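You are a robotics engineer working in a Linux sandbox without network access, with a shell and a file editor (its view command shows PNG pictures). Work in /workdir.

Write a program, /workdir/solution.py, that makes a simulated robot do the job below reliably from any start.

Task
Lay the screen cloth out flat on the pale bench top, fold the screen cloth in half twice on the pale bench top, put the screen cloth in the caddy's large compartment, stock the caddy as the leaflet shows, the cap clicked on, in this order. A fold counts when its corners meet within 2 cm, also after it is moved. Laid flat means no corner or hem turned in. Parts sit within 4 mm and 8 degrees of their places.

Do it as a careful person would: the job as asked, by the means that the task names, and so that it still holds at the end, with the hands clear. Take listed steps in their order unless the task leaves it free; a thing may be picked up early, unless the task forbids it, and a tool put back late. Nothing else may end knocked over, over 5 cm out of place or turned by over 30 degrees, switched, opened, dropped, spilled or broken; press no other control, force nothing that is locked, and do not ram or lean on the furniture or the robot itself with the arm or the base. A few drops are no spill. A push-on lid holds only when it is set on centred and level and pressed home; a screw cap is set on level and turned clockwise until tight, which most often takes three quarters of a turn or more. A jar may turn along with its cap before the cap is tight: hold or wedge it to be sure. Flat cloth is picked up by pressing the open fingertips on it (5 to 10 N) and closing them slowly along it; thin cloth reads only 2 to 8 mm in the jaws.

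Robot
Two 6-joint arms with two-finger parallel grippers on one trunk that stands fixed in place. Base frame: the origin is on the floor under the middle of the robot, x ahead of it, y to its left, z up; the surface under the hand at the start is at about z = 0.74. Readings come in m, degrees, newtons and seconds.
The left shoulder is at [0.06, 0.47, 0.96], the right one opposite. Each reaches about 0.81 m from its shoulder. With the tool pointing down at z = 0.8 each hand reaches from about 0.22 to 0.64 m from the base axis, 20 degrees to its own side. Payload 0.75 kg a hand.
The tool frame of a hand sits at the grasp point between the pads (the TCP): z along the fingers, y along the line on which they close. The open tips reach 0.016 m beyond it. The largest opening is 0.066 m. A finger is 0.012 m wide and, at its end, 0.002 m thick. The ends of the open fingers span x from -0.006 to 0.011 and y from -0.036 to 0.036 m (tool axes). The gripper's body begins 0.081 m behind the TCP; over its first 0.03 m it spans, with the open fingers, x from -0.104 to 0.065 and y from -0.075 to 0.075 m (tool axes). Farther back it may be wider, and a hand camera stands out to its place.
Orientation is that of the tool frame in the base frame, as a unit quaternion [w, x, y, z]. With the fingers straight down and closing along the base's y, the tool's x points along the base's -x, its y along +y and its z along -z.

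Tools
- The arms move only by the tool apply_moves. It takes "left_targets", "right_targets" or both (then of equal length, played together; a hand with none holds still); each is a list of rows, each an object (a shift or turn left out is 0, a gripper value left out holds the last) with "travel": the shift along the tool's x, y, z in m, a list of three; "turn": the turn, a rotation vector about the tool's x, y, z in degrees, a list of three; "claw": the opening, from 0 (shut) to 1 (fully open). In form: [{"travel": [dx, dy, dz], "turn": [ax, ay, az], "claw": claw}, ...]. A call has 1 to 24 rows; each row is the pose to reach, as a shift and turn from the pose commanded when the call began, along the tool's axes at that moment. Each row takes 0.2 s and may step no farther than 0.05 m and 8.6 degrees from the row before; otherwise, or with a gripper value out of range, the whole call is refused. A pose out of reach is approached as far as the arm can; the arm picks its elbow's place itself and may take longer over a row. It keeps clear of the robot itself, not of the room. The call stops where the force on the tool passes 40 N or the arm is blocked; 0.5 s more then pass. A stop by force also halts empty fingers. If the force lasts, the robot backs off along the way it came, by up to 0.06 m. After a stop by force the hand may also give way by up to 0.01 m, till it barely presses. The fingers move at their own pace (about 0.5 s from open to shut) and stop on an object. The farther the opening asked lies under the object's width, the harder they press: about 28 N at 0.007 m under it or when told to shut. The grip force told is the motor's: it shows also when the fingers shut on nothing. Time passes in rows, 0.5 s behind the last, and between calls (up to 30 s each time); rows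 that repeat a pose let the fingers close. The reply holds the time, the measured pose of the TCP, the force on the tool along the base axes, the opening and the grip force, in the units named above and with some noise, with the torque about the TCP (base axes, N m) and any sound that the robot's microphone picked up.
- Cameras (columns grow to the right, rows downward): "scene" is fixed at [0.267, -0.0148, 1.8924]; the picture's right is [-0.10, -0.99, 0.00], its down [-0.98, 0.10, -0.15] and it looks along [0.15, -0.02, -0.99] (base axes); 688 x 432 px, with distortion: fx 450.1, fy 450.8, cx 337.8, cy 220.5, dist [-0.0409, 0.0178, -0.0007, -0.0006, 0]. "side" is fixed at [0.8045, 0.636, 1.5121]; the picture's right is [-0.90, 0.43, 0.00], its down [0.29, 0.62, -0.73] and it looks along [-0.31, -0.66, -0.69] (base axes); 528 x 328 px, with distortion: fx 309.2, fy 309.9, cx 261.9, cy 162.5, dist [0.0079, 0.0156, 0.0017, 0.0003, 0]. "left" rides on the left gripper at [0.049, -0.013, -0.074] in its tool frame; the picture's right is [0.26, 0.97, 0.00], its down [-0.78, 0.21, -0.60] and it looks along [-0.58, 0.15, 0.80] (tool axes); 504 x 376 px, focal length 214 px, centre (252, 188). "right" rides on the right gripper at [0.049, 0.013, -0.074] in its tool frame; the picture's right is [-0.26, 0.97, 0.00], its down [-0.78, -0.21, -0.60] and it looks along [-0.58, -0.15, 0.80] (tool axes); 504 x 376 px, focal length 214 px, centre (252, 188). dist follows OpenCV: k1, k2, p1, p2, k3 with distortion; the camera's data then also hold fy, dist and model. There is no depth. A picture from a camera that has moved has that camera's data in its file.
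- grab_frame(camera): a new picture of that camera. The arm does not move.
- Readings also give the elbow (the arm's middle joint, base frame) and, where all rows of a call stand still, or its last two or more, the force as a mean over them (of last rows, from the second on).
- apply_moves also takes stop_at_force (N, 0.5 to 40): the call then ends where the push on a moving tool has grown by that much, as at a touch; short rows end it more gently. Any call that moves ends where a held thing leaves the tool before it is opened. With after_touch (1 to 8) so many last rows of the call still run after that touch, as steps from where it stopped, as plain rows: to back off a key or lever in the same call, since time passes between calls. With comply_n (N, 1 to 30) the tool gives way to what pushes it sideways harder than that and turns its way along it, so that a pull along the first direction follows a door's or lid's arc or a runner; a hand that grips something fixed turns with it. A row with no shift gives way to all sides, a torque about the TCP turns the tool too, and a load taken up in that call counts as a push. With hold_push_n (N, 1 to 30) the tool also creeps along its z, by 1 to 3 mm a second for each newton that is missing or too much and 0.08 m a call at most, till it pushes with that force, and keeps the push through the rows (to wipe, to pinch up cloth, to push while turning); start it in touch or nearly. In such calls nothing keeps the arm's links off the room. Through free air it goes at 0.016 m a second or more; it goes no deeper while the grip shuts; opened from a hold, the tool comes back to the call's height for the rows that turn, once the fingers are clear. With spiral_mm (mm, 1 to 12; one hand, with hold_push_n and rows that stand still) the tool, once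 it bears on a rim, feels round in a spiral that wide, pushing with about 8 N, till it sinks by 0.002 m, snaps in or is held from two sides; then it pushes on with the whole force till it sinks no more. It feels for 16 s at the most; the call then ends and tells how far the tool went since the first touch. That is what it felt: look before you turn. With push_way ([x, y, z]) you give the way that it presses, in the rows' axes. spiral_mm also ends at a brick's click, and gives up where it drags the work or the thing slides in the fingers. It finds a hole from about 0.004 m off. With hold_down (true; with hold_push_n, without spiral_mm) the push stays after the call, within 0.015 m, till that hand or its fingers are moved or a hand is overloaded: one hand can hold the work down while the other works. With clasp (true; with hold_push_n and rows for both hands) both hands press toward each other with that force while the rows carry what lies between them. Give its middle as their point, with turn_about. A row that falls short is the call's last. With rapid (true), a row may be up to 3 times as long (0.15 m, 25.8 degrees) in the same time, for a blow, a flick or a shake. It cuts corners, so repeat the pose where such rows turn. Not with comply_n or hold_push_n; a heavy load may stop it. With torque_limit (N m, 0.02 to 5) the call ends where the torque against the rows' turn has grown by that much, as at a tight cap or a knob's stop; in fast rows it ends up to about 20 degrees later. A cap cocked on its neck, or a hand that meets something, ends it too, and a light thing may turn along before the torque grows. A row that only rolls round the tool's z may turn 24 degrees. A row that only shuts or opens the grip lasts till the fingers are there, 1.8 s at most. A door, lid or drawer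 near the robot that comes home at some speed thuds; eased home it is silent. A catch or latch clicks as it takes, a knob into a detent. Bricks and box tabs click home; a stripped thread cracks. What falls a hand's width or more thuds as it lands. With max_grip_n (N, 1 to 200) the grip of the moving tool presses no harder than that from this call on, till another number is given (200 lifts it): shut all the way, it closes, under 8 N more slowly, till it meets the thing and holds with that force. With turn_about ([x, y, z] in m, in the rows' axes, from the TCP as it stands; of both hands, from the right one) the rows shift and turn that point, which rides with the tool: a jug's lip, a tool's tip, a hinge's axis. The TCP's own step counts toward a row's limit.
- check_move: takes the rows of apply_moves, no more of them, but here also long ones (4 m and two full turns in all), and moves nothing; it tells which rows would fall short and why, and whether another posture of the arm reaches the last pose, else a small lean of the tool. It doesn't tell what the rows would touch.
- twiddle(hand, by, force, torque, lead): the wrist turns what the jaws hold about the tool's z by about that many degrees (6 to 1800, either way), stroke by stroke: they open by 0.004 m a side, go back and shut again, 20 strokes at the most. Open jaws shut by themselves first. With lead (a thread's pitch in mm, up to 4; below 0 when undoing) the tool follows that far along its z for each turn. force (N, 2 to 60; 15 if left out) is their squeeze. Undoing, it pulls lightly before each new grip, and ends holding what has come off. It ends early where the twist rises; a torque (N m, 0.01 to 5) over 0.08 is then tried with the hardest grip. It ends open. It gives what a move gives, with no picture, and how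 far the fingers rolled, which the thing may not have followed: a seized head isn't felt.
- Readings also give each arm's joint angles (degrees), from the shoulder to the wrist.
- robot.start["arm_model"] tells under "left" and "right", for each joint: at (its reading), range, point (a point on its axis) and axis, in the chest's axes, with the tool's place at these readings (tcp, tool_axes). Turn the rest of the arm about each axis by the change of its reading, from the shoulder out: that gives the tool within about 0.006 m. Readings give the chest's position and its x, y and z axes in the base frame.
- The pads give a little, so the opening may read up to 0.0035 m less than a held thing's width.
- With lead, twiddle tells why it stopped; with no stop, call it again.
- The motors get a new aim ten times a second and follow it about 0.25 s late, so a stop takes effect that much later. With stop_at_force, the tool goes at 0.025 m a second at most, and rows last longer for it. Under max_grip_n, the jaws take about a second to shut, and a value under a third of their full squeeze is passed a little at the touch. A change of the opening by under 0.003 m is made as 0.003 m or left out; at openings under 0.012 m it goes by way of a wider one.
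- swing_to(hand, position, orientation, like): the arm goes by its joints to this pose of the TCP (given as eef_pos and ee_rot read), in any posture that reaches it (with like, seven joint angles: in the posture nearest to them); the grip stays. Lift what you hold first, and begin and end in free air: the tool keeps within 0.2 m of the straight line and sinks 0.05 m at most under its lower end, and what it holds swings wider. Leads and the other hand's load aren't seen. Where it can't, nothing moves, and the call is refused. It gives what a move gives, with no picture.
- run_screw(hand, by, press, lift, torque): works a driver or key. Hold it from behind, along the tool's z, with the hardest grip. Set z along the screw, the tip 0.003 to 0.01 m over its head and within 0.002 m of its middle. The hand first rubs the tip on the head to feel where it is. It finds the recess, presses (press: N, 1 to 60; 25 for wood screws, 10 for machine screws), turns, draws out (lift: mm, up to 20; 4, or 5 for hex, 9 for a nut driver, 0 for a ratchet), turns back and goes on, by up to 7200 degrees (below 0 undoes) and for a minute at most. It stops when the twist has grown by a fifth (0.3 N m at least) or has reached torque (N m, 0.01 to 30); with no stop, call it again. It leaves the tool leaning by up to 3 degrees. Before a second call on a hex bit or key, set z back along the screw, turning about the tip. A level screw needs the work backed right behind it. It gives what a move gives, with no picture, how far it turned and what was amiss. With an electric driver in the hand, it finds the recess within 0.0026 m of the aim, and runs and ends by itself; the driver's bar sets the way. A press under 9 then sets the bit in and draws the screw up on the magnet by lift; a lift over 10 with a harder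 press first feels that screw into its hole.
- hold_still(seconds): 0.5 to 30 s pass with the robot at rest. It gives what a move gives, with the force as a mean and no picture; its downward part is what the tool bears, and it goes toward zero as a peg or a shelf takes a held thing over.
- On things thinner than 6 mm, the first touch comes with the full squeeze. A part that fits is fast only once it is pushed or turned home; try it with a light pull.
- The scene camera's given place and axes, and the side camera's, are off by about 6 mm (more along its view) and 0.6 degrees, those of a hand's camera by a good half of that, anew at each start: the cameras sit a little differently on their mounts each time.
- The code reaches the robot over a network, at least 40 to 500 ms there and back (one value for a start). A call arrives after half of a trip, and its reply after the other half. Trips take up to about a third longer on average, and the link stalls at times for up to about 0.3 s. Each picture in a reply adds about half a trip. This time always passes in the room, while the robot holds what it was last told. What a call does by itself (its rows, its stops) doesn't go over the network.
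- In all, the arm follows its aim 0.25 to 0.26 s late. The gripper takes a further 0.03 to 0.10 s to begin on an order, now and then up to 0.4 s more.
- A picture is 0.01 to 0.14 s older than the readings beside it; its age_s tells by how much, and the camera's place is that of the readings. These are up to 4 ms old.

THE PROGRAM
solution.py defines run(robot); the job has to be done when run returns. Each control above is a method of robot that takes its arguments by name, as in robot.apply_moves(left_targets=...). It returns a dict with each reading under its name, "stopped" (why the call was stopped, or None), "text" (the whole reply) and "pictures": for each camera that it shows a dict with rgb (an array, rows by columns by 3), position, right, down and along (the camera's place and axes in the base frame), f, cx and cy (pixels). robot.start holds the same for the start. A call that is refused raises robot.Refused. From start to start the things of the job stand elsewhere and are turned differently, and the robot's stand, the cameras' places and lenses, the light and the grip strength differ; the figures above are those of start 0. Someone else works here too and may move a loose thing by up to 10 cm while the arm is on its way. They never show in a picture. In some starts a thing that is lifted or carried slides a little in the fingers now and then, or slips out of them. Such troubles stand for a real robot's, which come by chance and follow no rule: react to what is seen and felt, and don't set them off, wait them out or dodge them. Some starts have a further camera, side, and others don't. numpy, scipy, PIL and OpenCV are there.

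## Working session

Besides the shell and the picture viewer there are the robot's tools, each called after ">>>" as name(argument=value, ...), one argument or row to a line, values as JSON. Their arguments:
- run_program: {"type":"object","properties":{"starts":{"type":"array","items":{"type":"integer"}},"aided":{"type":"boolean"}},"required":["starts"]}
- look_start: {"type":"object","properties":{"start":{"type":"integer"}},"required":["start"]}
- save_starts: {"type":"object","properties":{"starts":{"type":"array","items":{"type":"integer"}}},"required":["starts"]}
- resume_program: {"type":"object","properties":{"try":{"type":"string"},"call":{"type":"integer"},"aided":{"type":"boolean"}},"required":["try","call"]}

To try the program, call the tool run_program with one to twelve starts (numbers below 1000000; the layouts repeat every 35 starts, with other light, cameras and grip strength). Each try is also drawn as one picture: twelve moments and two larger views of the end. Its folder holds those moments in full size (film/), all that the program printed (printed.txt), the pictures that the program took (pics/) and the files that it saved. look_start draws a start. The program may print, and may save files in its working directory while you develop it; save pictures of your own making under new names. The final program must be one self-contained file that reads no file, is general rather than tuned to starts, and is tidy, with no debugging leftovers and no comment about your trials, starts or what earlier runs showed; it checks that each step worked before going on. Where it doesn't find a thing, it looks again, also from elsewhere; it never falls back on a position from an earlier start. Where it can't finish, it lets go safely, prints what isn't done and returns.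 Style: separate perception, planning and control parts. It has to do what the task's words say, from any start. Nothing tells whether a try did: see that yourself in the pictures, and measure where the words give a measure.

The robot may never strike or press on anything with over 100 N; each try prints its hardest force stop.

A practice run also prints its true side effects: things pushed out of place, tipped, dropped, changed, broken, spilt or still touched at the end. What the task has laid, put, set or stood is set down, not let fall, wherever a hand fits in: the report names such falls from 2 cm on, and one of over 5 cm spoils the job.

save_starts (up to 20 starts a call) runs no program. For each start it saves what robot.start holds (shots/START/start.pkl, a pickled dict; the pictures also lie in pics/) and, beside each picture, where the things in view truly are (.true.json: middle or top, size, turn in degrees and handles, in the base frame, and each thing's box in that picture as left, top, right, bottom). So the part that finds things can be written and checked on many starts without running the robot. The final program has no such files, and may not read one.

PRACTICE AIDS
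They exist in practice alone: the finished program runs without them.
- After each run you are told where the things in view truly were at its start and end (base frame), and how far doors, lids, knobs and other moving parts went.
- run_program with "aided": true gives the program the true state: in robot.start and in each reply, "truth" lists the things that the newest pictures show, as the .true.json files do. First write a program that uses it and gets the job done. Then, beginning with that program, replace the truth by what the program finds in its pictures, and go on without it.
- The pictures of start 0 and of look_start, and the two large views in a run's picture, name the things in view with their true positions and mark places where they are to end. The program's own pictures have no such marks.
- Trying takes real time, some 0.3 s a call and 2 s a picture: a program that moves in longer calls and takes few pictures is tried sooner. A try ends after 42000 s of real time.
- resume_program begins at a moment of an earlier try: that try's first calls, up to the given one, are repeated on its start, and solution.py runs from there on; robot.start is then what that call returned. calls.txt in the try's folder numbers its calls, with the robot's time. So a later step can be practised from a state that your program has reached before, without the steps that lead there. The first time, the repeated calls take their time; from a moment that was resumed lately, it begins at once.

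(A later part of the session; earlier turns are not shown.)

```bash
cd /workdir; python3 - <<'EOF'
def sub(p,a,b):
    s=open(p).read(); assert a in s,(p,a); open(p,'w').write(s.replace(a,b))
p='src/22_cloth_view.py'
sub(p,'''    lengths, bulges = cloth.sides()
    return (cloth.area > 0.93 * CLOTH_SIDE ** 2 and lengths.min() > CLOTH_SIDE - 0.02 and bulges.max() < 0.012
            and cloth.angles(0.018)[cloth.corners()].max() < 112)''','''    corners = cloth.full_corners()
    return (cloth.area > 0.93 * CLOTH_SIDE ** 2 and length(corners - np.roll(corners, 1, 0)).min() > CLOTH_SIDE - 0.017
            and cloth.depth(corners).min() > -0.0085 and cloth.sides()[1].max() < 0.012)''')
sub(p,'''    def sides(self):''','''    def full_corners(self):
        return np.array([self.full_corner(index) for index in self.corners()])

    def sides(self):''')
p='src/51_cloth_skills.py'
sub(p,'''def pinch(rig, grips, press=0.004, rows=8):''','''def pressing(side, pose, force):
    """The pose to aim at for the soft arm to press its fingertips down with that force; it gives more the farther it reaches."""
    out = at_height(pose.tip - SHOULDER[side], 0)
    return pose.shifted(-UP * (0.001 + 0.0037 * force * (out @ out)) - 0.0006 * force * unit(out))


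def pinch(rig, grips, force=6.0, rows=8):''')
sub(p,'''    paths = {side: [grip.above(height) for height in np.linspace(0.018, -press, 6)[1:]] + resting_rows(grip.above(-press), rows + 5)
             for side, grip in grips.items()}
    stopped = rig.play(paths, {side: np.r_[[grip.opening] * 6,''','''    paths = {side: [grip.above(height) for height in (0.012, 0.007, 0.003, 0.0)] + [pressing(side, grip.above(0), force / 2)]
             + resting_rows(pressing(side, grip.above(0), force), rows + 6) for side, grip in grips.items()}
    stopped = rig.play(paths, {side: np.r_[[grip.opening] * 7,''')
sub(p,'''def smooth_out(rig, sides, rows=8):
    """Open the fingers while they bear lightly on the bench, which takes the ridge out of the cloth."""
    down = {side: Pose.with_tip(at_height(rig.arms[side].goal.tip, BENCH_Z - 0.001), rig.arms[side].goal.axes) for side in sides}
    rig.glide(down, speed=0.05)
    rig.play({side: resting_rows(pose, rows + 2) for side, pose in down.items()},
             {side: np.linspace(0, 0.04, rows + 1)[1:] for side in sides})
''','''def smooth_out(rig, outward, rows=8):
    """Open the fingers while they bear lightly on the bench, so that the outer ones draw the ridge out of the cloth."""
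    down = {side: pressing(side, Pose.with_tip(at_height(arm.goal.tip, BENCH_Z), arm.goal.axes), TUNE['press'])
            for side, arm in rig.arms.items()}
    rig.glide(down, speed=0.05)
    openings = np.r_[np.linspace(0, 0.04, rows + 1)[1:], 0.04, 0.04]
    ways = {side: unit(at_height(pose.axes[:, 1], 0)) * np.sign(pose.axes[:2, 1] @ outward) for side, pose in down.items()}
    rig.play({side: [pose.shifted(ways[side] * opening * TUNE['out'] + UP * 0.0002 * (row % 2)) for row, opening in enumerate(np.r_[0, openings[:-1]])] for side, pose in down.items()},
             {side: openings for side in SIDES})
''')
p='src/33_plan_cloth.py'
sub(p,"HEM_GAP = ","TUNE = dict(inset=0.023, side=0.013, out=0.5, press=1.0, last=0.008)\nHEM_GAP = ")
sub(p,"end + 0.013 * way + 0.023 * inward","end + TUNE['side'] * way + TUNE['inset'] * inward")
sub(p,'''    ends = cloth.points[list(tips)]
    along = unit(ends[1] - ends[0])
    inward''','''    ends = cloth.points[list(tips)]
    full = np.array([cloth.full_corner(tip) for tip in tips])
    ends = np.where(length(full - ends)[:, None] < 0.009, (full + ends) / 2, ends)
    along = unit(ends[1] - ends[0])
    inward''')
sub(p,'''        again = len(last_held) == 2 and cdist(ends, last_held).min(1).max() < 0.06
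        cost = min(hem, 3.5 + ((span - 0.4) / 0.07) ** 2) + sum(tip_doubt(cloth, tip) for tip in tips)
        pairs.append((cost + 3 * again, tips, again))
''','''        diagonal = 3.5 + ((span - 0.4) / 0.07) ** 2 + 10 * (cloth.area > 0.62 * CLOTH_SIDE ** 2)
        held = (cdist(ends, last_held) < 0.06).any(1).sum()
        pairs.append((min(hem, diagonal) + sum(tip_doubt(cloth, tip) for tip in tips) + (0, 0.5, 3)[held], tips))
''')
sub(p,'''    """The best two pinches for stretching the cloth, and whether they are the last ones over again; or None."""
    cloth, solids, best = bench.cloth, bench.solids(), (8.0, None)
    for cost, tips, again in tip_pairs(cloth, last_held):''','''    """The best two pinches for stretching the cloth; or None."""
    cloth, solids = bench.cloth, bench.solids()
    best = (7.0 if cloth.area < 0.62 * CLOTH_SIDE ** 2 else 14.0, None)
    for cost, tips in tip_pairs(cloth, last_held):''')
sub(p,"best = total, (grips, again)","best = total, grips")
sub(p,"for c, t, a in tip_pairs","for c, t in tip_pairs")
sub(p,"def sheet_shape(gap, hang, ahead=0.02):","def sheet_shape(gap, hang, ahead=0.035):")
p='src/31_plan_hands.py'
sub(p,"cloth[..., 0] - bench.corner[0] + 0.008, bench.corner[0] + 0.46","cloth[..., 0] - bench.corner[0] + 0.012, bench.corner[0] + 0.46")
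sub(p,"(np.maximum(0.26 - tips[:, 0], 0) / 0.02) ** 2","(np.maximum(0.23 - tips[:, 0], 0) / 0.02) ** 2")
p='src/63_cloth_jobs.py'
sub(p,'''def stretch_and_lay(rig, bench, grips, again):
    """Lift the cloth by two pinches, pull it taut and lay it down; give the places where it was let go."""
    paths, key = raising_bar(rig.errors, bench, grips)
    twists = bar_between(grips)[1]
''','''def stretch_and_lay(rig, bench, grips):
    """Lift the cloth by two pinches, pull it taut and lay it down; give the places where it was let go.
    The cloth trails on the side of the hands on which it lay, or else the hem between them would be turned in."""
    paths, key = raising_bar(rig.errors, bench, grips)
    start, twists = bar_between(grips)
    beyond = (bench.cloth.middle - start[:2]) @ direction(start[3] + 90)
''')
sub(p,'''    paths = plan_bar_lay(rig.errors, bench, key, twists, hang, TOWARDS if by_hem and not again else AWAY, sheet_shape(key[4], hang))
''','''    ways = TOWARDS if key[4] < 0.33 and beyond > 0 else AWAY
    paths = plan_bar_lay(rig.errors, bench, key, twists, hang, ways, sheet_shape(key[4], hang), TUNE['last'])
''')
sub(p,'''    if by_hem and all(abs(path[-1].axes[2, 1]) < 0.05 for path in paths.values()):
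        smooth_out(rig, SIDES)
''','''    log('lay end', 'by_hem', by_hem, 'towards' if ways is TOWARDS else 'away', [round(float(path[-1].axes[2, 1]), 2) for path in paths.values()], TUNE)  #D
    if by_hem and all(abs(path[-1].axes[2, 1]) < 0.09 for path in paths.values()):
        smooth_out(rig, direction(180 if ways is TOWARDS else 0))
''')
sub(p,"stretch_and_lay(rig, bench, *two)","stretch_and_lay(rig, bench, two)")
p='src/33_plan_cloth.py'
sub(p,'''    for end, way in lay_sites(bench, SIDES, key[4], hang, ways, shape)[:30]:
        keys = trail_keys(end, way, hang, wrap(way, 180) - 90, key[4], last=last)
        over = np.r_[keys[0, :2], max(keys[0, 2], min(key[2], keys[0, 2] + 0.03)), keys[0, 3:]]
        paths = bar_paths(errors, [key, over, *keys], twists)
        if paths_clear(paths, bench.solids()):
            log('site', mm(end), way, 'hang', hang)  #D
            return paths
    return None
''','''    best = np.inf, None
    for cost, end, way in lay_sites(bench, SIDES, key[4], hang, ways, shape)[:30]:
        keys = trail_keys(end, way, hang, wrap(way, 180) - 90, key[4], last=last)
        over = np.r_[keys[0, :2], max(keys[0, 2], min(key[2], keys[0, 2] + 0.03)), keys[0, 3:]]
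        ending = bar_paths(errors, keys[[-1, -1]], twists) if cost < best[0] else None
        cost += sum((path[-1].axes[2, 1] / 0.08) ** 2 for path in ending.values()) if ending else np.inf
        if cost < best[0] and paths_clear(paths := bar_paths(errors, [key, over, *keys], twists), bench.solids()):
            best = cost, paths
            log('site', mm(end), way, 'hang', hang, 'cost %.1f' % cost)  #D
    return best[1]
''')
sub(p,"for end, way in lay_sites(bench, [side], 0,","for _, end, way in lay_sites(bench, [side], 0,")
p='src/31_plan_hands.py'
sub(p,'''    """Ends and headings for laying the cloth down, best first.''','''    """Costs, ends and headings for laying the cloth down, best first.''')
sub(p,"    return [(end, way) for cost, end, way in sorted(sites, key=lambda site: site[0])]","    return sorted(sites, key=lambda site: site[0])")
EOF
cd dev; cat a14.py; cat fake.py | head -30
```

```text
from kd import *
from fake import *
import lib,time
lib.log=lambda *a:print(*a); lib.mm=lambda a:np.round(1000*np.asarray(a,float)).astype(int).tolist()
sq=np.array([[1,1],[-1,1],[-1,-1],[1,-1]])*0.147
for dx,dy in ((0,0),(0.05,0.1),(-0.05,-0.05),(0.05,-0.05),(-0.05,0.1)):
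    b=fake_bench(dx,dy); print('==',dx,dy); t=time.time()
    b.cloth=Outline(np.array([[.1,0],[0.03,0.03],[0,.1],[-0.04,0.03],[-.09,0],[-0.03,-0.04],[0,-.1],[0.04,-0.03]])+b.place(0.26,0.33))
    print(plan_two_hands(ERR,b,np.zeros((0,2))), plan_one_hand(ERR,b,np.zeros((0,2)),0) is not None,round(time.time()-t,1))
    b.cloth=Outline(sq+b.place(0.17,0.617)); p=plan_two_hands(ERR,b,np.zeros((0,2))); print(p and {s:(g.place.round(2),round(g.yaw),g.tilt) for s,g in p[0].items()},lies_flat(b.cloth),round(time.time()-t,1))
    paths,key=raising_bar(ERR,b,p[0]); tw=bar_between(p[0])[1]
    for gap,hang,ways in ((0.27,0.275,TOWARDS),(0.27,0.275,AWAY),(0.38,0.21,AWAY)):
        key[4]=gap; P=plan_bar_lay(ERR,b,key,tw,hang,ways,sheet_shape(gap,hang)); print('   ',P and (len(P['left']),[max(round(np.degrees(np.arccos(-q.axes[2,2]))) for q in P[s]) for s in SIDES],[round(P[s][-1].axes[2,1],2) for s in SIDES]),round(time.time()-t,1))
from lib import *
def fake_bench(dx=0,dy=0):
    b=Bench.__new__(Bench); b.corner=np.array([0.25+dx,0.48+dy]); b.tray=replace(TRAY,middle=np.array([0.33+dx,0.18+dy])); b.caddy=replace(CADDY,middle=np.array([0.5+dx,-0.435+dy])); b.cloth=None; b.loose={BRUSH:resting(BRUSH,b.tray.middle,0.744)}; b.seated=[]; b.failed={p:[] for p in PARTS}; return b
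ERR={s:ArmErrors(s) for s in SIDES}
```

```bash
cd /workdir/dev; cat > a14.py <<'EOF'
from fake import *
import lib,time
lib.log=lambda *a:None; lib.mm=lambda a:np.round(1000*np.asarray(a,float)).astype(int).tolist()
sq=np.array([[1,1],[-1,1],[-1,-1],[1,-1]])*0.147
for dx,dy in ((0,0),(0.05,0.1),(-0.05,-0.05),(0.05,-0.05),(-0.05,0.1)):
    b=fake_bench(dx,dy); print('==',dx,dy); t=time.time()
    for held in (np.zeros((0,2)),b.place(0.17,0.617)+sq[[1,2]],b.place(0.17,0.617)+sq[[0,3]]):
        b.cloth=Outline(sq+b.place(0.17,0.617)); p=plan_two_hands(ERR,b,held); print(p and {s:(lib.mm(g.place),round(g.yaw),float(g.tilt)) for s,g in p.items()},lies_flat(b.cloth),round(time.time()-t,1))
        paths,key=raising_bar(ERR,b,p); start,tw=bar_between(p); ways=TOWARDS if (b.cloth.middle-start[:2])@direction(start[3]+90)>0 else AWAY
        key[4]=0.268; P=plan_bar_lay(ERR,b,key,tw,0.275,ways,sheet_shape(0.268,0.275)); print('   ',ways is TOWARDS,P and (len(P['left']),[max(round(np.degrees(np.arccos(-q.axes[2,2]))) for q in P[s]) for s in SIDES],[(lib.mm(P[s][-1].tip[:2]),round(float(P[s][-1].axes[2,1]),2)) for s in SIDES]),round(time.time()-t,1))
EOF
python3 build.py; python3 a14.py
```

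```text
== 0 0
{'left': ([296, -3], -90, 0.0), 'right': ([296, -271], 90, 0.0)} True 0.4
    True (25, [52, 23], [([295, 16], 0.0), ([295, -252], 0.0)]) 0.7
{'left': ([544, -3], -60, 38.0), 'right': ([544, -271], 90, 0.0)} True 0.9
    False (25, [16, 2], [([547, 52], 0.0), ([593, -212], 0.0)]) 1.2
{'left': ([296, -3], -90, 0.0), 'right': ([296, -271], 90, 0.0)} True 1.4
    True (25, [52, 23], [([295, 16], 0.0), ([295, -252], 0.0)]) 1.7
== 0.05 0.1
{'left': ([346, 97], -90, 0.0), 'right': ([346, -171], 90, 0.0)} True 0.4
    True (25, [48, 43], [([345, 116], 0.0), ([345, -152], 0.0)]) 0.7
{'left': ([594, 97], -75, 36.0), 'right': ([594, -171], 75, 10.0)} True 0.8
    False (25, [16, 10], [([582, 116], 0.0), ([582, -152], 0.0)]) 1.1
{'left': ([346, 97], -90, 0.0), 'right': ([346, -171], 90, 0.0)} True 1.3
    True (25, [48, 43], [([345, 116], 0.0), ([345, -152], 0.0)]) 1.6
== -0.05 -0.05
{'left': ([246, -53], -90, 0.0), 'right': ([246, -321], 90, 0.0)} True 0.4
    True (25, [51, 7], [([245, -34], 0.0), ([245, -302], 0.0)]) 0.7
{'left': ([494, -53], -60, 38.0), 'right': ([494, -321], 90, 0.0)} True 1.0
    False (25, [24, 0], [([547, 14], 0.0), ([593, -249], 0.0)]) 1.3
{'left': ([246, -53], -90, 0.0), 'right': ([246, -321], 90, 0.0)} True 1.4
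    True (25, [51, 7], [([245, -34], 0.0), ([245, -302], 0.0)]) 1.7
== 0.05 -0.05
{'left': ([346, -53], -90, 4.0), 'right': ([346, -321], 90, 0.0)} True 0.2
    True (26, [66, 43], [([347, -48], 0.0), ([393, -312], 0.0)]) 0.5
{'left': ([336, -63], 0, 18.0), 'right': ([604, -63], 15, 40.0)} True 0.6
    False (25, [43, 4], [([572, 14], 0.06), ([618, -249], 0.07)]) 1.0
{'left': ([346, -53], -90, 4.0), 'right': ([346, -321], 90, 0.0)} True 1.1
    True (26, [66, 43], [([347, -48], 0.0), ([393, -312], 0.0)]) 1.5
== -0.05 0.1
{'left': ([246, 97], -90, 0.0), 'right': ([246, -171], 90, 0.0)} True 0.5
    True (24, [27, 23], [([245, 116], 0.0), ([245, -152], 0.0)]) 0.9
{'left': ([494, 97], -90, 0.0), 'right': ([494, -171], 90, 0.0)} True 1.0
    False (24, [11, 2], [([558, 116], 0.03), ([558, -152], 0.0)]) 1.3
{'left': ([246, 97], -90, 0.0), 'right': ([246, -171], 90, 0.0)} True 1.5
    True (24, [27, 23], [([245, 116], 0.0), ([245, -152], 0.0)]) 1.8
```

```bash
cd /workdir/dev; cat > t4.py <<'EOF'
import random
def run(robot):
    rig=begin(robot); bench=Bench(get_ready(rig)); checkpoint(rig,'ready')
    random.seed(int(1e4*abs(bench.corner[0]*7+bench.corner[1]))); last_held,mishaps=np.zeros((0,2)),0
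    try:
      for attempt in range(13):
        scene=clear_room(rig,bench); csnap(scene,bench,'f%d'%attempt,last_held)
        log('FLAT',lies_flat(bench.cloth),'miss',mm(-bench.cloth.depth(bench.cloth.full_corners())))
        if lies_flat(bench.cloth): checkpoint(rig,'flat%d'%attempt)
        if attempt==12: break
        TUNE.update(inset=random.choice([0.022,0.03]),side=random.choice([0.013,0.019]),out=random.choice([0,0.5]),press=random.choice([1.0,4.0]))
        try:
            two=plan_two_hands(rig.errors,bench,last_held); one=None if two else plan_one_hand(rig.errors,bench,last_held,mishaps)
            last_held,mishaps=stretch_and_lay(rig,bench,two) if two else hang_and_lay(rig,*one),0
        except Mishap as m:
            log('MISHAP',m); mishaps+=1; put_down_anyhow(rig,bench)
    except Exception: log(traceback.format_exc())
EOF
python3 build.py dbg.py t4.py; (python3 a18.py lib > /tmp/new.txt 2>&1 &)
```

```text
(no output)
```

>>> run_program(
  starts=[1,8,9,10,11,13,14,15],
  aided=true,
)

```text
start 1: the program ran to its end; ended at 473 s after 197 calls; force stops 0; side effects: none; picture: runs/041_start1/film.png
truly, at the start (base frame, m): screen cloth middle [0.544, 0.173, 0.762], its own corners [[0.637, 0.151, 0.763], [0.614, 0.193, 0.741], [0.478, 0.248, 0.741], [0.562, 0.098, 0.741]], 24% lying open; pale bench top top [0.695, -0.09, 0.74], turned 90.0 degrees; caddy's large compartment top [0.514, -0.385, 0.744], turned -90.0 degrees; screen cleaner middle [0.485, 0.303, 0.799], turned 158.0 degrees; dusting brush middle [0.38, 0.235, 0.8], turned -90.0 degrees; swab tube middle [0.535, -0.053, 0.785], turned -95.0 degrees; air bulb middle [0.323, 0.094, 0.801], turned -54.0 degrees; pump cap middle [0.321, 0.168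, 0.755], turned -66.0 degrees; supplies tray middle [0.38, 0.23, 0.749], turned -90.0 degrees
truly, at the end (base frame, m): screen cloth middle [0.54, 0.145, 0.749], its own corners [[0.621, 0.326, 0.744], [0.541, 0.095, 0.741], [0.479, 0.055, 0.742], [0.52, 0.107, 0.741]], 36% lying open; pale bench top top [0.695, -0.09, 0.74], turned 90.0 degrees; caddy's large compartment top [0.514, -0.385, 0.744], turned -90.0 degrees; screen cleaner middle [0.485, 0.303, 0.799], turned 158.0 degrees; dusting brush middle [0.38, 0.235, 0.8], turned -90.0 degrees; swab tube middle [0.535, -0.053, 0.785], turned -95.0 degrees; air bulb middle [0.35, 0.468, 0.801], turned 6.0 degrees; pump cap middle [0.321, 0.168, 0.755], turned -66.0 degrees; supplies tray middle [0.38, 0.23, 0.749], turned -90.0 degrees

start 8: the program ran to its end; ended at 723 s after 289 calls; force stops 0; side effects: none; picture: runs/041_start8/film.png
truly, at the start (base frame, m): screen cloth middle [0.482, 0.129, 0.761], its own corners [[0.588, 0.13, 0.752], [0.52, 0.164, 0.741], [0.427, 0.138, 0.741], [0.501, 0.018, 0.776]], 23% lying open; pale bench top top [0.595, -0.19, 0.74], turned 90.0 degrees; caddy's large compartment top [0.414, -0.485, 0.744], turned -90.0 degrees; screen cleaner middle [0.449, 0.195, 0.799], turned -136.0 degrees; dusting brush middle [0.28, 0.135, 0.8], turned -90.0 degrees; swab tube middle [0.308, 0.28, 0.785], turned 4.0 degrees; air bulb middle [0.377, 0.016, 0.801], turned 172.0 degrees; pump cap middle [0.275, 0.024, 0.759], turned -177.0 degrees; supplies tray middle [0.28, 0.13, 0.749], turned -90.0 degrees
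truly, at the end (base frame, m): screen cloth middle [0.45, -0.134, 0.744], its own corners [[0.575, 0.021, 0.748], [0.35, -0.019, 0.741], [0.328, -0.29, 0.743], [0.565, -0.257, 0.744]], 86% lying open; pale bench top top [0.595, -0.19, 0.74], turned 90.0 degrees; caddy's large compartment top [0.414, -0.485, 0.744], turned -90.0 degrees; screen cleaner middle [0.456, 0.362, 0.799], turned -91.0 degrees; dusting brush middle [0.28, 0.135, 0.8], turned -90.0 degrees; swab tube middle [0.308, 0.28, 0.785], turned 4.0 degrees; air bulb middle [0.392, 0.264, 0.801], turned -158.0 degrees; pump cap middle [0.353, 0.361, 0.755], turned 30.0 degrees; supplies tray middle [0.28, 0.13, 0.749], turned -90.0 degrees

start 9: the program ran to its end; ended at 611 s after 266 calls; force stops 0; side effects: none; picture: runs/041_start9/film.png
truly, at the start (base frame, m): screen cloth middle [0.482, 0.122, 0.765], its own corners [[0.576, 0.095, 0.748], [0.532, 0.139, 0.741], [0.448, 0.236, 0.741], [0.488, 0.082, 0.766]], 21% lying open; pale bench top top [0.645, -0.14, 0.74], turned 90.0 degrees; caddy's large compartment top [0.464, -0.435, 0.744], turned -90.0 degrees; screen cleaner middle [0.533, 0.258, 0.799], turned -3.0 degrees; dusting brush middle [0.317, 0.164, 0.8], turned -85.0 degrees; swab tube middle [0.294, 0.215, 0.789], turned 2.0 degrees; air bulb middle [0.461, 0.013, 0.801], turned -131.0 degrees; pump cap middle [0.401, 0.096, 0.755], turned -105.0 degrees; supplies tray middle [0.317, 0.159, 0.749], turned -85.0 degrees
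truly, at the end (base frame, m): screen cloth middle [0.463, -0.119, 0.743], its own corners [[0.6, -0.236, 0.741], [0.542, 0.038, 0.741], [0.312, -0.004, 0.741], [0.357, -0.296, 0.741]], 88% lying open; pale bench top top [0.645, -0.14, 0.74], turned 90.0 degrees; caddy's large compartment top [0.464, -0.435, 0.744], turned -90.0 degrees; screen cleaner middle [0.533, 0.258, 0.799], turned -3.0 degrees; dusting brush middle [0.317, 0.164, 0.8], turned -85.0 degrees; swab tube middle [0.294, 0.215, 0.789], turned 2.0 degrees; air bulb middle [0.439, 0.337, 0.801], turned -101.0 degrees; pump cap middle [0.407, 0.416, 0.755], turned -116.0 degrees; supplies tray middle [0.317, 0.159, 0.749], turned -85.0 degrees

start 10: the program ran to its end; ended at 706 s after 275 calls; force stops 0; side effects: none; picture: runs/041_start10/film.png
truly, at the start (base frame, m): screen cloth middle [0.474, 0.214, 0.756], its own corners [[0.576, 0.226, 0.75], [0.52, 0.238, 0.741], [0.42, 0.309, 0.741], [0.487, 0.138, 0.745]], 24% lying open; pale bench top top [0.645, -0.14, 0.74], turned 90.0 degrees; caddy's large compartment top [0.464, -0.435, 0.744], turned -90.0 degrees; screen cleaner middle [0.282, 0.184, 0.799], turned -47.0 degrees; dusting brush middle [0.343, 0.186, 0.8], turned -90.0 degrees; swab tube middle [0.377, 0.003, 0.785], turned 53.0 degrees; air bulb middle [0.323, 0.283, 0.805], turned 165.0 degrees; pump cap middle [0.426, 0.105, 0.755], turned -147.0 degrees; supplies tray middle [0.343, 0.181, 0.749], turned -90.0 degrees
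truly, at the end (base frame, m): screen cloth middle [0.482, -0.129, 0.743], its own corners [[0.561, 0.031, 0.744], [0.331, -0.024, 0.751], [0.37, -0.3, 0.741], [0.641, -0.221, 0.743]], 88% lying open; pale bench top top [0.645, -0.14, 0.74], turned 90.0 degrees; caddy's large compartment top [0.464, -0.435, 0.744], turned -90.0 degrees; screen cleaner middle [0.282, 0.184, 0.799], turned -47.0 degrees; dusting brush middle [0.343, 0.186, 0.8], turned -90.0 degrees; swab tube middle [0.344, 0.415, 0.785], turned 97.0 degrees; air bulb middle [0.323, 0.283, 0.805], turned 165.0 degrees; pump cap middle [0.428, 0.416, 0.755], turned -29.0 degrees; supplies tray middle [0.343, 0.181, 0.749], turned -90.0 degrees

start 11: the program ran to its end; ended at 649 s after 281 calls; force stops 0; side effects: none; picture: runs/041_start11/film.png
truly, at the start (base frame, m): screen cloth middle [0.579, 0.223, 0.762], its own corners [[0.665, 0.24, 0.75], [0.604, 0.257, 0.741], [0.519, 0.227, 0.754], [0.619, 0.107, 0.741]], 18% lying open; pale bench top top [0.645, -0.09, 0.74], turned 90.0 degrees; caddy's large compartment top [0.464, -0.385, 0.744], turned -90.0 degrees; screen cleaner middle [0.52, 0.083, 0.799], turned -132.0 degrees; dusting brush middle [0.33, 0.235, 0.8], turned -90.0 degrees; swab tube middle [0.308, 0.333, 0.789], turned -118.0 degrees; air bulb middle [0.362, 0.023, 0.801], turned 88.0 degrees; pump cap middle [0.455, 0.286, 0.755], turned 101.0 degrees; supplies tray middle [0.33, 0.23, 0.749], turned -90.0 degrees
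truly, at the end (base frame, m): screen cloth middle [0.473, -0.045, 0.745], its own corners [[0.345, 0.091, 0.75], [0.586, 0.071, 0.741], [0.487, -0.177, 0.742], [0.392, -0.161, 0.743]], 69% lying open; pale bench top top [0.645, -0.09, 0.74], turned 90.0 degrees; caddy's large compartment top [0.464, -0.385, 0.744], turned -90.0 degrees; screen cleaner middle [0.525, 0.463, 0.799], turned -87.0 degrees; dusting brush middle [0.33, 0.235, 0.8], turned -90.0 degrees; swab tube middle [0.308, 0.333, 0.789], turned -118.0 degrees; air bulb middle [0.362, 0.463, 0.801], turned 148.0 degrees; pump cap middle [0.455, 0.286, 0.755], turned 101.0 degrees; supplies tray middle [0.33, 0.23, 0.749], turned -90.0 degrees

start 13: the program ran to its end; ended at 670 s after 293 calls; force stops 0; side effects: none; picture: runs/041_start13/film.png
truly, at the start (base frame, m): screen cloth middle [0.449, 0.064, 0.76], its own corners [[0.562, 0.034, 0.748], [0.526, 0.066, 0.741], [0.411, 0.156, 0.741], [0.365, -0.052, 0.756]], 31% lying open; pale bench top top [0.645, -0.19, 0.74], turned 90.0 degrees; caddy's large compartment top [0.464, -0.485, 0.744], turned -90.0 degrees; screen cleaner middle [0.316, 0.169, 0.803], turned -154.0 degrees; dusting brush middle [0.326, 0.107, 0.8], turned -91.0 degrees; swab tube middle [0.415, 0.219, 0.785], turned -88.0 degrees; air bulb middle [0.552, -0.05, 0.801], turned -76.0 degrees; pump cap middle [0.551, 0.151, 0.755], turned 159.0 degrees; supplies tray middle [0.326, 0.102, 0.749], turned -91.0 degrees
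truly, at the end (base frame, m): screen cloth middle [0.412, -0.167, 0.743], its own corners [[0.511, 0.006, 0.741], [0.269, -0.059, 0.741], [0.331, -0.334, 0.742], [0.576, -0.258, 0.741]], 87% lying open; pale bench top top [0.645, -0.19, 0.74], turned 90.0 degrees; caddy's large compartment top [0.464, -0.485, 0.744], turned -90.0 degrees; screen cleaner middle [0.316, 0.169, 0.803], turned -154.0 degrees; dusting brush middle [0.326, 0.107, 0.8], turned -91.0 degrees; swab tube middle [0.415, 0.219, 0.785], turned -88.0 degrees; air bulb middle [0.545, 0.366, 0.801], turned -61.0 degrees; pump cap middle [0.547, 0.245, 0.755], turned -160.0 degrees; supplies tray middle [0.326, 0.102, 0.749], turned -91.0 degrees

start 14: the program ran to its end; ended at 710 s after 321 calls; force stops 0; side effects: none; picture: runs/041_start14/film.png
truly, at the start (base frame, m): screen cloth middle [0.519, 0.09, 0.757], its own corners [[0.632, 0.109, 0.747], [0.574, 0.131, 0.741], [0.459, 0.154, 0.741], [0.518, -0.058, 0.755]], 33% lying open; pale bench top top [0.645, -0.14, 0.74], turned 90.0 degrees; caddy's large compartment top [0.464, -0.435, 0.744], turned -90.0 degrees; screen cleaner middle [0.312, 0.353, 0.799], turned -164.0 degrees; dusting brush middle [0.318, 0.165, 0.8], turned -92.0 degrees; swab tube middle [0.295, 0.08, 0.789], turned -117.0 degrees; air bulb middle [0.409, 0.055, 0.801], turned 52.0 degrees; pump cap middle [0.501, 0.192, 0.755], turned 163.0 degrees; supplies tray middle [0.317, 0.16, 0.749], turned -92.0 degrees; cleaning caddy middle [0.5, -0.435, 0.758], turned -90.0 degrees
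truly, at the end (base frame, m): screen cloth middle [0.389, -0.136, 0.743], its own corners [[0.538, -0.276, 0.741], [0.513, 0.011, 0.75], [0.295, 0.009, 0.741], [0.249, -0.268, 0.745]], 87% lying open; pale bench top top [0.645, -0.14, 0.74], turned 90.0 degrees; caddy's large compartment top [0.464, -0.435, 0.744], turned -90.0 degrees; screen cleaner middle [0.312, 0.353, 0.799], turned -164.0 degrees; dusting brush middle [0.318, 0.165, 0.8], turned -92.0 degrees; swab tube middle [0.419, 0.397, 0.785], turned -71.0 degrees; air bulb middle [0.44, 0.276, 0.801], turned 38.0 degrees; pump cap middle [0.501, 0.416, 0.755], turned -165.0 degrees; supplies tray middle [0.317, 0.16, 0.749], turned -92.0 degrees

start 15: the program ran to its end; ended at 617 s after 280 calls; force stops 0; side effects: none; picture: runs/041_start15/film.png
truly, at the start (base frame, m): screen cloth middle [0.544, 0.108, 0.761], its own corners [[0.654, 0.12, 0.746], [0.589, 0.147, 0.741], [0.501, 0.196, 0.741], [0.56, 0.063, 0.765]], 26% lying open; pale bench top top [0.645, -0.14, 0.74], turned 90.0 degrees; caddy's large compartment top [0.464, -0.435, 0.744], turned -90.0 degrees; screen cleaner middle [0.395, 0.246, 0.799], turned 92.0 degrees; dusting brush middle [0.33, 0.185, 0.8], turned -90.0 degrees; swab tube middle [0.311, 0.237, 0.789], turned 68.0 degrees; air bulb middle [0.486, 0.224, 0.801], turned 28.0 degrees; pump cap middle [0.509, -0.031, 0.755], turned -147.0 degrees; supplies tray middle [0.33, 0.18, 0.749], turned -90.0 degrees
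truly, at the end (base frame, m): screen cloth middle [0.436, -0.087, 0.744], its own corners [[0.337, 0.041, 0.75], [0.535, 0.076, 0.741], [0.593, -0.207, 0.742], [0.414, -0.234, 0.741]], 79% lying open; pale bench top top [0.645, -0.14, 0.74], turned 90.0 degrees; caddy's large compartment top [0.464, -0.435, 0.744], turned -90.0 degrees; screen cleaner middle [0.395, 0.246, 0.799], turned 92.0 degrees; dusting brush middle [0.33, 0.185, 0.8], turned -90.0 degrees; swab tube middle [0.311, 0.237, 0.789], turned 68.0 degrees; air bulb middle [0.485, 0.419, 0.801], turned 57.0 degrees; pump cap middle [0.51, 0.297, 0.755], turned -12.0 degrees; supplies tray middle [0.33, 0.18, 0.749], turned -90.0 degrees
```

```bash
cd /workdir/dev; cat > sum4.py <<'EOF'
import sys,re,glob
for d in sorted(glob.glob('/workdir/runs/%s_start*'%sys.argv[1]),key=lambda d:int(d.split('start')[-1])):
    print('==',d.split('start')[-1]); act=''
    for l in open(d+'/log.txt'):
        l=re.sub(r'np.float64|np.True_|array','',l)
        if m:=re.search(r'\] (f\d+) corners.*open ([\d.]+)',l): head='%s %s open %s'%(act,m[1],m[2]); act=''
        elif m:=re.search(r'FLAT (\w+) miss (.*)',l): print('  ',head,'FLAT' if m[1]=='True' else '',[round(x) for x in eval(m[2])])
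        elif 'strip' in l: act+='strip '
        elif m:=re.search(r'taut ([\d.]+)',l): act+='gap %.0f '%float(m[1])
        elif m:=re.search(r'lay end by_hem (\w*) (\w+) (\[.*\]) (\{.*\})',l): t=eval(m[4]); act+='%s %s i%.0f s%.0f o%.1f p%.0f'%(m[2],m[3],t['inset']*1e3,t['side']*1e3,t['out'],t['press'])
        elif 'MISHAP' in l: act+='MISHAP '+l.split('MISHAP')[1][-40:].strip()
        elif 'Error' in l or 'Trouble' in l: print(l.strip()[:150])
EOF
python3 sum4.py 041; python3 show2.py 041 '8 9 10' 's*_f[3-9]_top.jpg,s*_f1?_top.jpg' 5 120,480 1.0
```

```text
== 1
    f0 open 0.24  [-1, 3, -4, 0]
   strip MISHAP fingers, or the hand was stopped: None f1 open 0.23  [1, 4, 26, -3]
   strip  f2 open 0.47  [7, 4, 18, 13]
   strip MISHAP fingers, or the hand was stopped: None f3 open 0.47  [7, 9, 18, 16]
   strip MISHAP fingers, or the hand was stopped: None f4 open 0.47  [10, 9, 17, 16]
   strip MISHAP fingers, or the hand was stopped: None f5 open 0.47  [3, 9, 14, 28]
   strip MISHAP fingers, or the hand was stopped: None f6 open 0.47  [4, 8, 14, 27]
   strip MISHAP fingers, or the hand was stopped: None f7 open 0.47  [4, 7, 15, 26]
   strip MISHAP fingers, or the hand was stopped: None f8 open 0.47  [4, 7, 16, 16]
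   strip MISHAP fingers, or the hand was stopped: None f9 open 0.47  [4, 7, 14, 16]
   strip  f10 open 0.48  [-11, 8, 15, 8]
   strip  f11 open 0.44  [12, 43, 8, 35]
   strip  f12 open 0.36  [98, 16, -4, 45]
== 8
   MISHAP the pump cap is not in the fingers f0 open 0.28  [13, 12, 72, 2]
   strip MISHAP fingers, or the hand was stopped: None f1 open 0.3  [13, 12, 74, 13]
   strip MISHAP fingers, or the hand was stopped: None f2 open 0.32  [18, 10, 68, 26]
   strip  f3 open 0.34  [98, 6, 20, 89]
   gap 355 away [0.0, 0.0] i22 s19 o0.0 p1 f4 open 0.48  [9, 0, 4, 7]
   MISHAP fingers, or the hand was stopped: None f5 open 0.5  [10, 0, 11, 4]
   gap 228 towards [0.0, 0.0] i22 s19 o0.0 p1 f6 open 0.73  [6, 6, 1, 8]
   gap 265 away [0.02, -0.03] i30 s19 o0.0 p1 f7 open 0.8  [1, 7, 2, 7]
   MISHAP fingers, or the hand was stopped: None f8 open 0.83  [1, 9, 4, 6]
   gap 239 towards [0.0, 0.0] i22 s19 o0.0 p1 f9 open 0.84  [-3, 3, 1, 4]
   gap 248 away [0.04, 0.0] i22 s19 o0.0 p1 f10 open 0.87  [3, 1, 5, 24]
   MISHAP fingers, or the hand was stopped: None f11 open 0.86  [2, 3, 6, 24]
   MISHAP fingers, or the hand was stopped: None f12 open 0.86  [2, 5, 10, 24]
== 9
    f0 open 0.29  [2, 0, 34, 4]
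   strip MISHAP fingers, or the hand was stopped: None f1 open 0.29  [-1, 174, 72, 4]
   strip MISHAP commanded pose is now the measured one f2 open 0.39  [1, 26, 17, -4]
   gap 314 away [0.01, 0.0] i22 s19 o0.5 p4 f3 open 0.51  [20, 7, 52, 61]
   gap 248 towards [0.0, 0.0] i22 s13 o0.0 p1 f4 open 0.86  [-1, 4, 7, 2]
   gap 268 away [0.0, 0.0] i22 s19 o0.0 p4 f5 open 0.88  [2, 4, 3, 6]
   gap 276 towards [0.0, 0.0] i22 s13 o0.5 p4 f6 open 0.87  [1, 6, 1, 2]
   gap 268 away [0.0, 0.0] i22 s13 o0.0 p4 f7 open 0.79  [0, 0, 3, 6]
   MISHAP fingers, or the hand was stopped: None f8 open 0.81  [1, 4, 4, 3]
   MISHAP fingers, or the hand was stopped: None f9 open 0.81  [3, -1, 2, 2]
   MISHAP fingers, or the hand was stopped: None f10 open 0.81  [3, 6, -1, 1]
   gap 257 towards [0.0, 0.0] i22 s19 o0.0 p1 f11 open 0.86  [5, 8, 17, 1]
   gap 277 away [0.0, 0.0] i22 s13 o0.0 p1 f12 open 0.88  [6, 3, 4, 4]
== 10
    f0 open 0.24  [3, 8, 22, 8]
   strip  f1 open 0.36  [10, 27, 15, 32]
   MISHAP fingers, or the hand was stopped: None f2 open 0.36  [43, 24, 14, 37]
   MISHAP fingers, or the hand was stopped: None f3 open 0.36  [40, 22, 16, 50]
   MISHAP fingers, or the hand was stopped: None f4 open 0.22  [30, 32, 1, 5]
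   strip  f5 open 0.38  [5, 11, 16, 12]
   MISHAP commanded pose is now the measured one f6 open 0.38  [7, 16, 29, 17]
   strip MISHAP commanded pose is now the measured one f7 open 0.38  [9, 17, 27, 16]
   strip  f8 open 0.34  [13, 735, 6, 22]
   gap 269 towards [0.0, 0.0] i22 s13 o0.0 p4 f9 open 0.59  [5, 8, 1, -1]
   gap 246 away [0.02, 0.0] i22 s19 o0.0 p1 f10 open 0.87  [-4, 14, 6, 13]
   gap 258 away [0.02, 0.0] i22 s13 o0.5 p1 f11 open 0.9  [-3, 15, 7, 12]
   gap 242 away [0.01, 0.0] i30 s19 o0.0 p1 f12 open 0.88  [6, 14, 6, 8]
== 11
    f0 open 0.18  [32, -2, 0, 7]
   strip  f1 open 0.42  [32, 64, 4, 14]
   strip  f2 open 0.35  [75, 12, -9, 42]
   MISHAP fingers, or the hand was stopped: None f3 open 0.36  [22, 10, 0, 8]
   MISHAP fingers, or the hand was stopped: None f4 open 0.39  [17, 4, -1, 6]
   MISHAP fingers, or the hand was stopped: None f5 open 0.4  [31, 6, -1, 83]
   MISHAP commanded pose is now the measured one f6 open 0.4  [28, 10, 0, 63]
   gap 295 towards [0.0, 0.0] i30 s13 o0.0 p1 f7 open 0.5  [2, 21, 16, 0]
   gap 226 away [0.03, 0.01] i30 s13 o0.0 p1 f8 open 0.73  [1, 24, 10, 50]
   gap 234 away [0.01, 0.0] i22 s13 o0.0 p1 f9 open 0.71  [1, 23, 2, 8]
   gap 246 away [0.01, 0.0] i22 s19 o0.0 p1 f10 open 0.64  [0, 20, 0, 20]
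   gap 268 away [0.02, 0.0] i30 s13 o0.0 p4 f11 open 0.7  [65, 15, 21, 3]
   gap 245 away [0.01, 0.0] i30 s13 o0.0 p4 f12 open 0.69  [42, 11, 13, 2]
== 13
    f0 open 0.31  [93, 1, 28, 3]
   strip  f1 open 0.37  [19, 73, 20, 13]
   gap 363 away [-0.0, 0.0] i22 s19 o0.0 p1 f2 open 0.54  [20, 2, 32, 35]
   gap 393 away [0.0, 0.0] i30 s13 o0.0 p4 f3 open 0.51  [7, 13, 9, 12]
   gap 251 towards [0.0, 0.0] i22 s19 o0.5 p1 f4 open 0.88  [5, 8, -1, 5]
   gap 260 away [0.0, -0.03] i30 s19 o0.5 p4 f5 open 0.92  [5, 1, 0, 3]
   gap 256 towards [0.0, 0.0] i30 s19 o0.5 p4 f6 open 0.85  [4, 16, 6, 1]
   gap 280 away [0.04, 0.0] i30 s13 o0.0 p1 f7 open 0.91  [8, 3, 4, 1]
   gap 276 towards [0.0, 0.0] i22 s19 o0.5 p1 f8 open 0.84  [8, 9, 11, 1]
   MISHAP fingers, or the hand was stopped: None f9 open 0.86  [6, 7, 6, 3]
   gap 266 away [0.04, 0.0] i22 s19 o0.5 p4 f10 open 0.98  [10, 4, 2, 4]
   gap 264 towards [0.0, 0.0] i30 s19 o0.0 p1 f11 open 0.88  [8, 11, 5, 4]
   MISHAP fingers, or the hand was stopped: None f12 open 0.87  [10, 10, 1, 0]
== 14
    f0 open 0.33  [20, 13, 22, 6]
   gap 232 towards [0.0, 0.0] i22 s13 o0.0 p1 f1 open 0.69  [45, 1, 1, 5]
   gap 248 away [0.02, 0.0] i30 s13 o0.0 p1 f2 open 0.84  [4, 4, 3, 6]
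   gap 238 towards [0.0, 0.0] i22 s13 o0.0 p1 f3 open 0.86  [-4, 2, 6, 4]
   gap 261 away [0.02, 0.0] i30 s13 o0.0 p4 f4 open 0.89  [4, 6, 2, 5]
   gap 253 towards [0.0, 0.0] i30 s19 o0.5 p1 f5 open 0.98 FLAT [3, 5, 4, 4]
   gap 258 away [0.02, 0.0] i30 s19 o0.5 p4 f6 open 0.83  [4, 12, 9, -2]
   gap 276 towards [0.0, 0.0] i22 s13 o0.5 p1 f7 open 0.89  [5, -1, 5, 2]
   gap 268 away [0.01, 0.0] i22 s13 o0.0 p1 f8 open 0.96  [4, 6, 4, 4]
   MISHAP commanded pose is now the measured one f9 open 0.93  [1, 1, 5, 5]
   gap 262 towards [0.0, 0.0] i22 s19 o0.5 p4 f10 open 0.88  [2, 3, 16, 4]
   gap 270 away [0.01, 0.0] i30 s19 o0.0 p4 f11 open 0.91  [6, 6, 6, 4]
   gap 274 towards [0.0, 0.0] i22 s13 o0.5 p4 f12 open 0.87  [4, 5, 7, 3]
== 15
    f0 open 0.26  [0, 4, 8, 5]
   strip  f1 open 0.3  [3933, 6, 2, 46]
   gap 289 towards [0.0, 0.0] i30 s13 o0.5 p4 f2 open 0.75  [5, 0, 2, 6]
   gap 270 away [0.0, 0.0] i22 s13 o0.0 p1 f3 open 0.9  [1, 0, 2, 8]
   MISHAP commanded pose is now the measured one f4 open 0.92  [3, 4, -3, 8]
   gap 234 towards [0.0, 0.0] i22 s19 o0.0 p4 f5 open 0.95  [4, 12, 9, 5]
   gap 259 away [0.0, 0.0] i22 s19 o0.5 p4 f6 open 0.93  [8, 4, 5, 3]
   MISHAP commanded pose is now the measured one f7 open 0.96  [10, -1, 6, 4]
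   gap 263 towards [0.0, 0.0] i22 s19 o0.0 p1 f8 open 0.96  [7, 2, 3, 2]
   gap 262 away [0.0, 0.0] i22 s19 o0.0 p1 f9 open 0.88  [11, 7, 4, 6]
   MISHAP commanded pose is now the measured one f10 open 0.85  [9, 7, -1, 4]
   MISHAP commanded pose is now the measured one f11 open 0.8  [6, 6, 0, 7]
   MISHAP fingers, or the hand was stopped: None f12 open 0.79  [7, 3, 4, 7]
```

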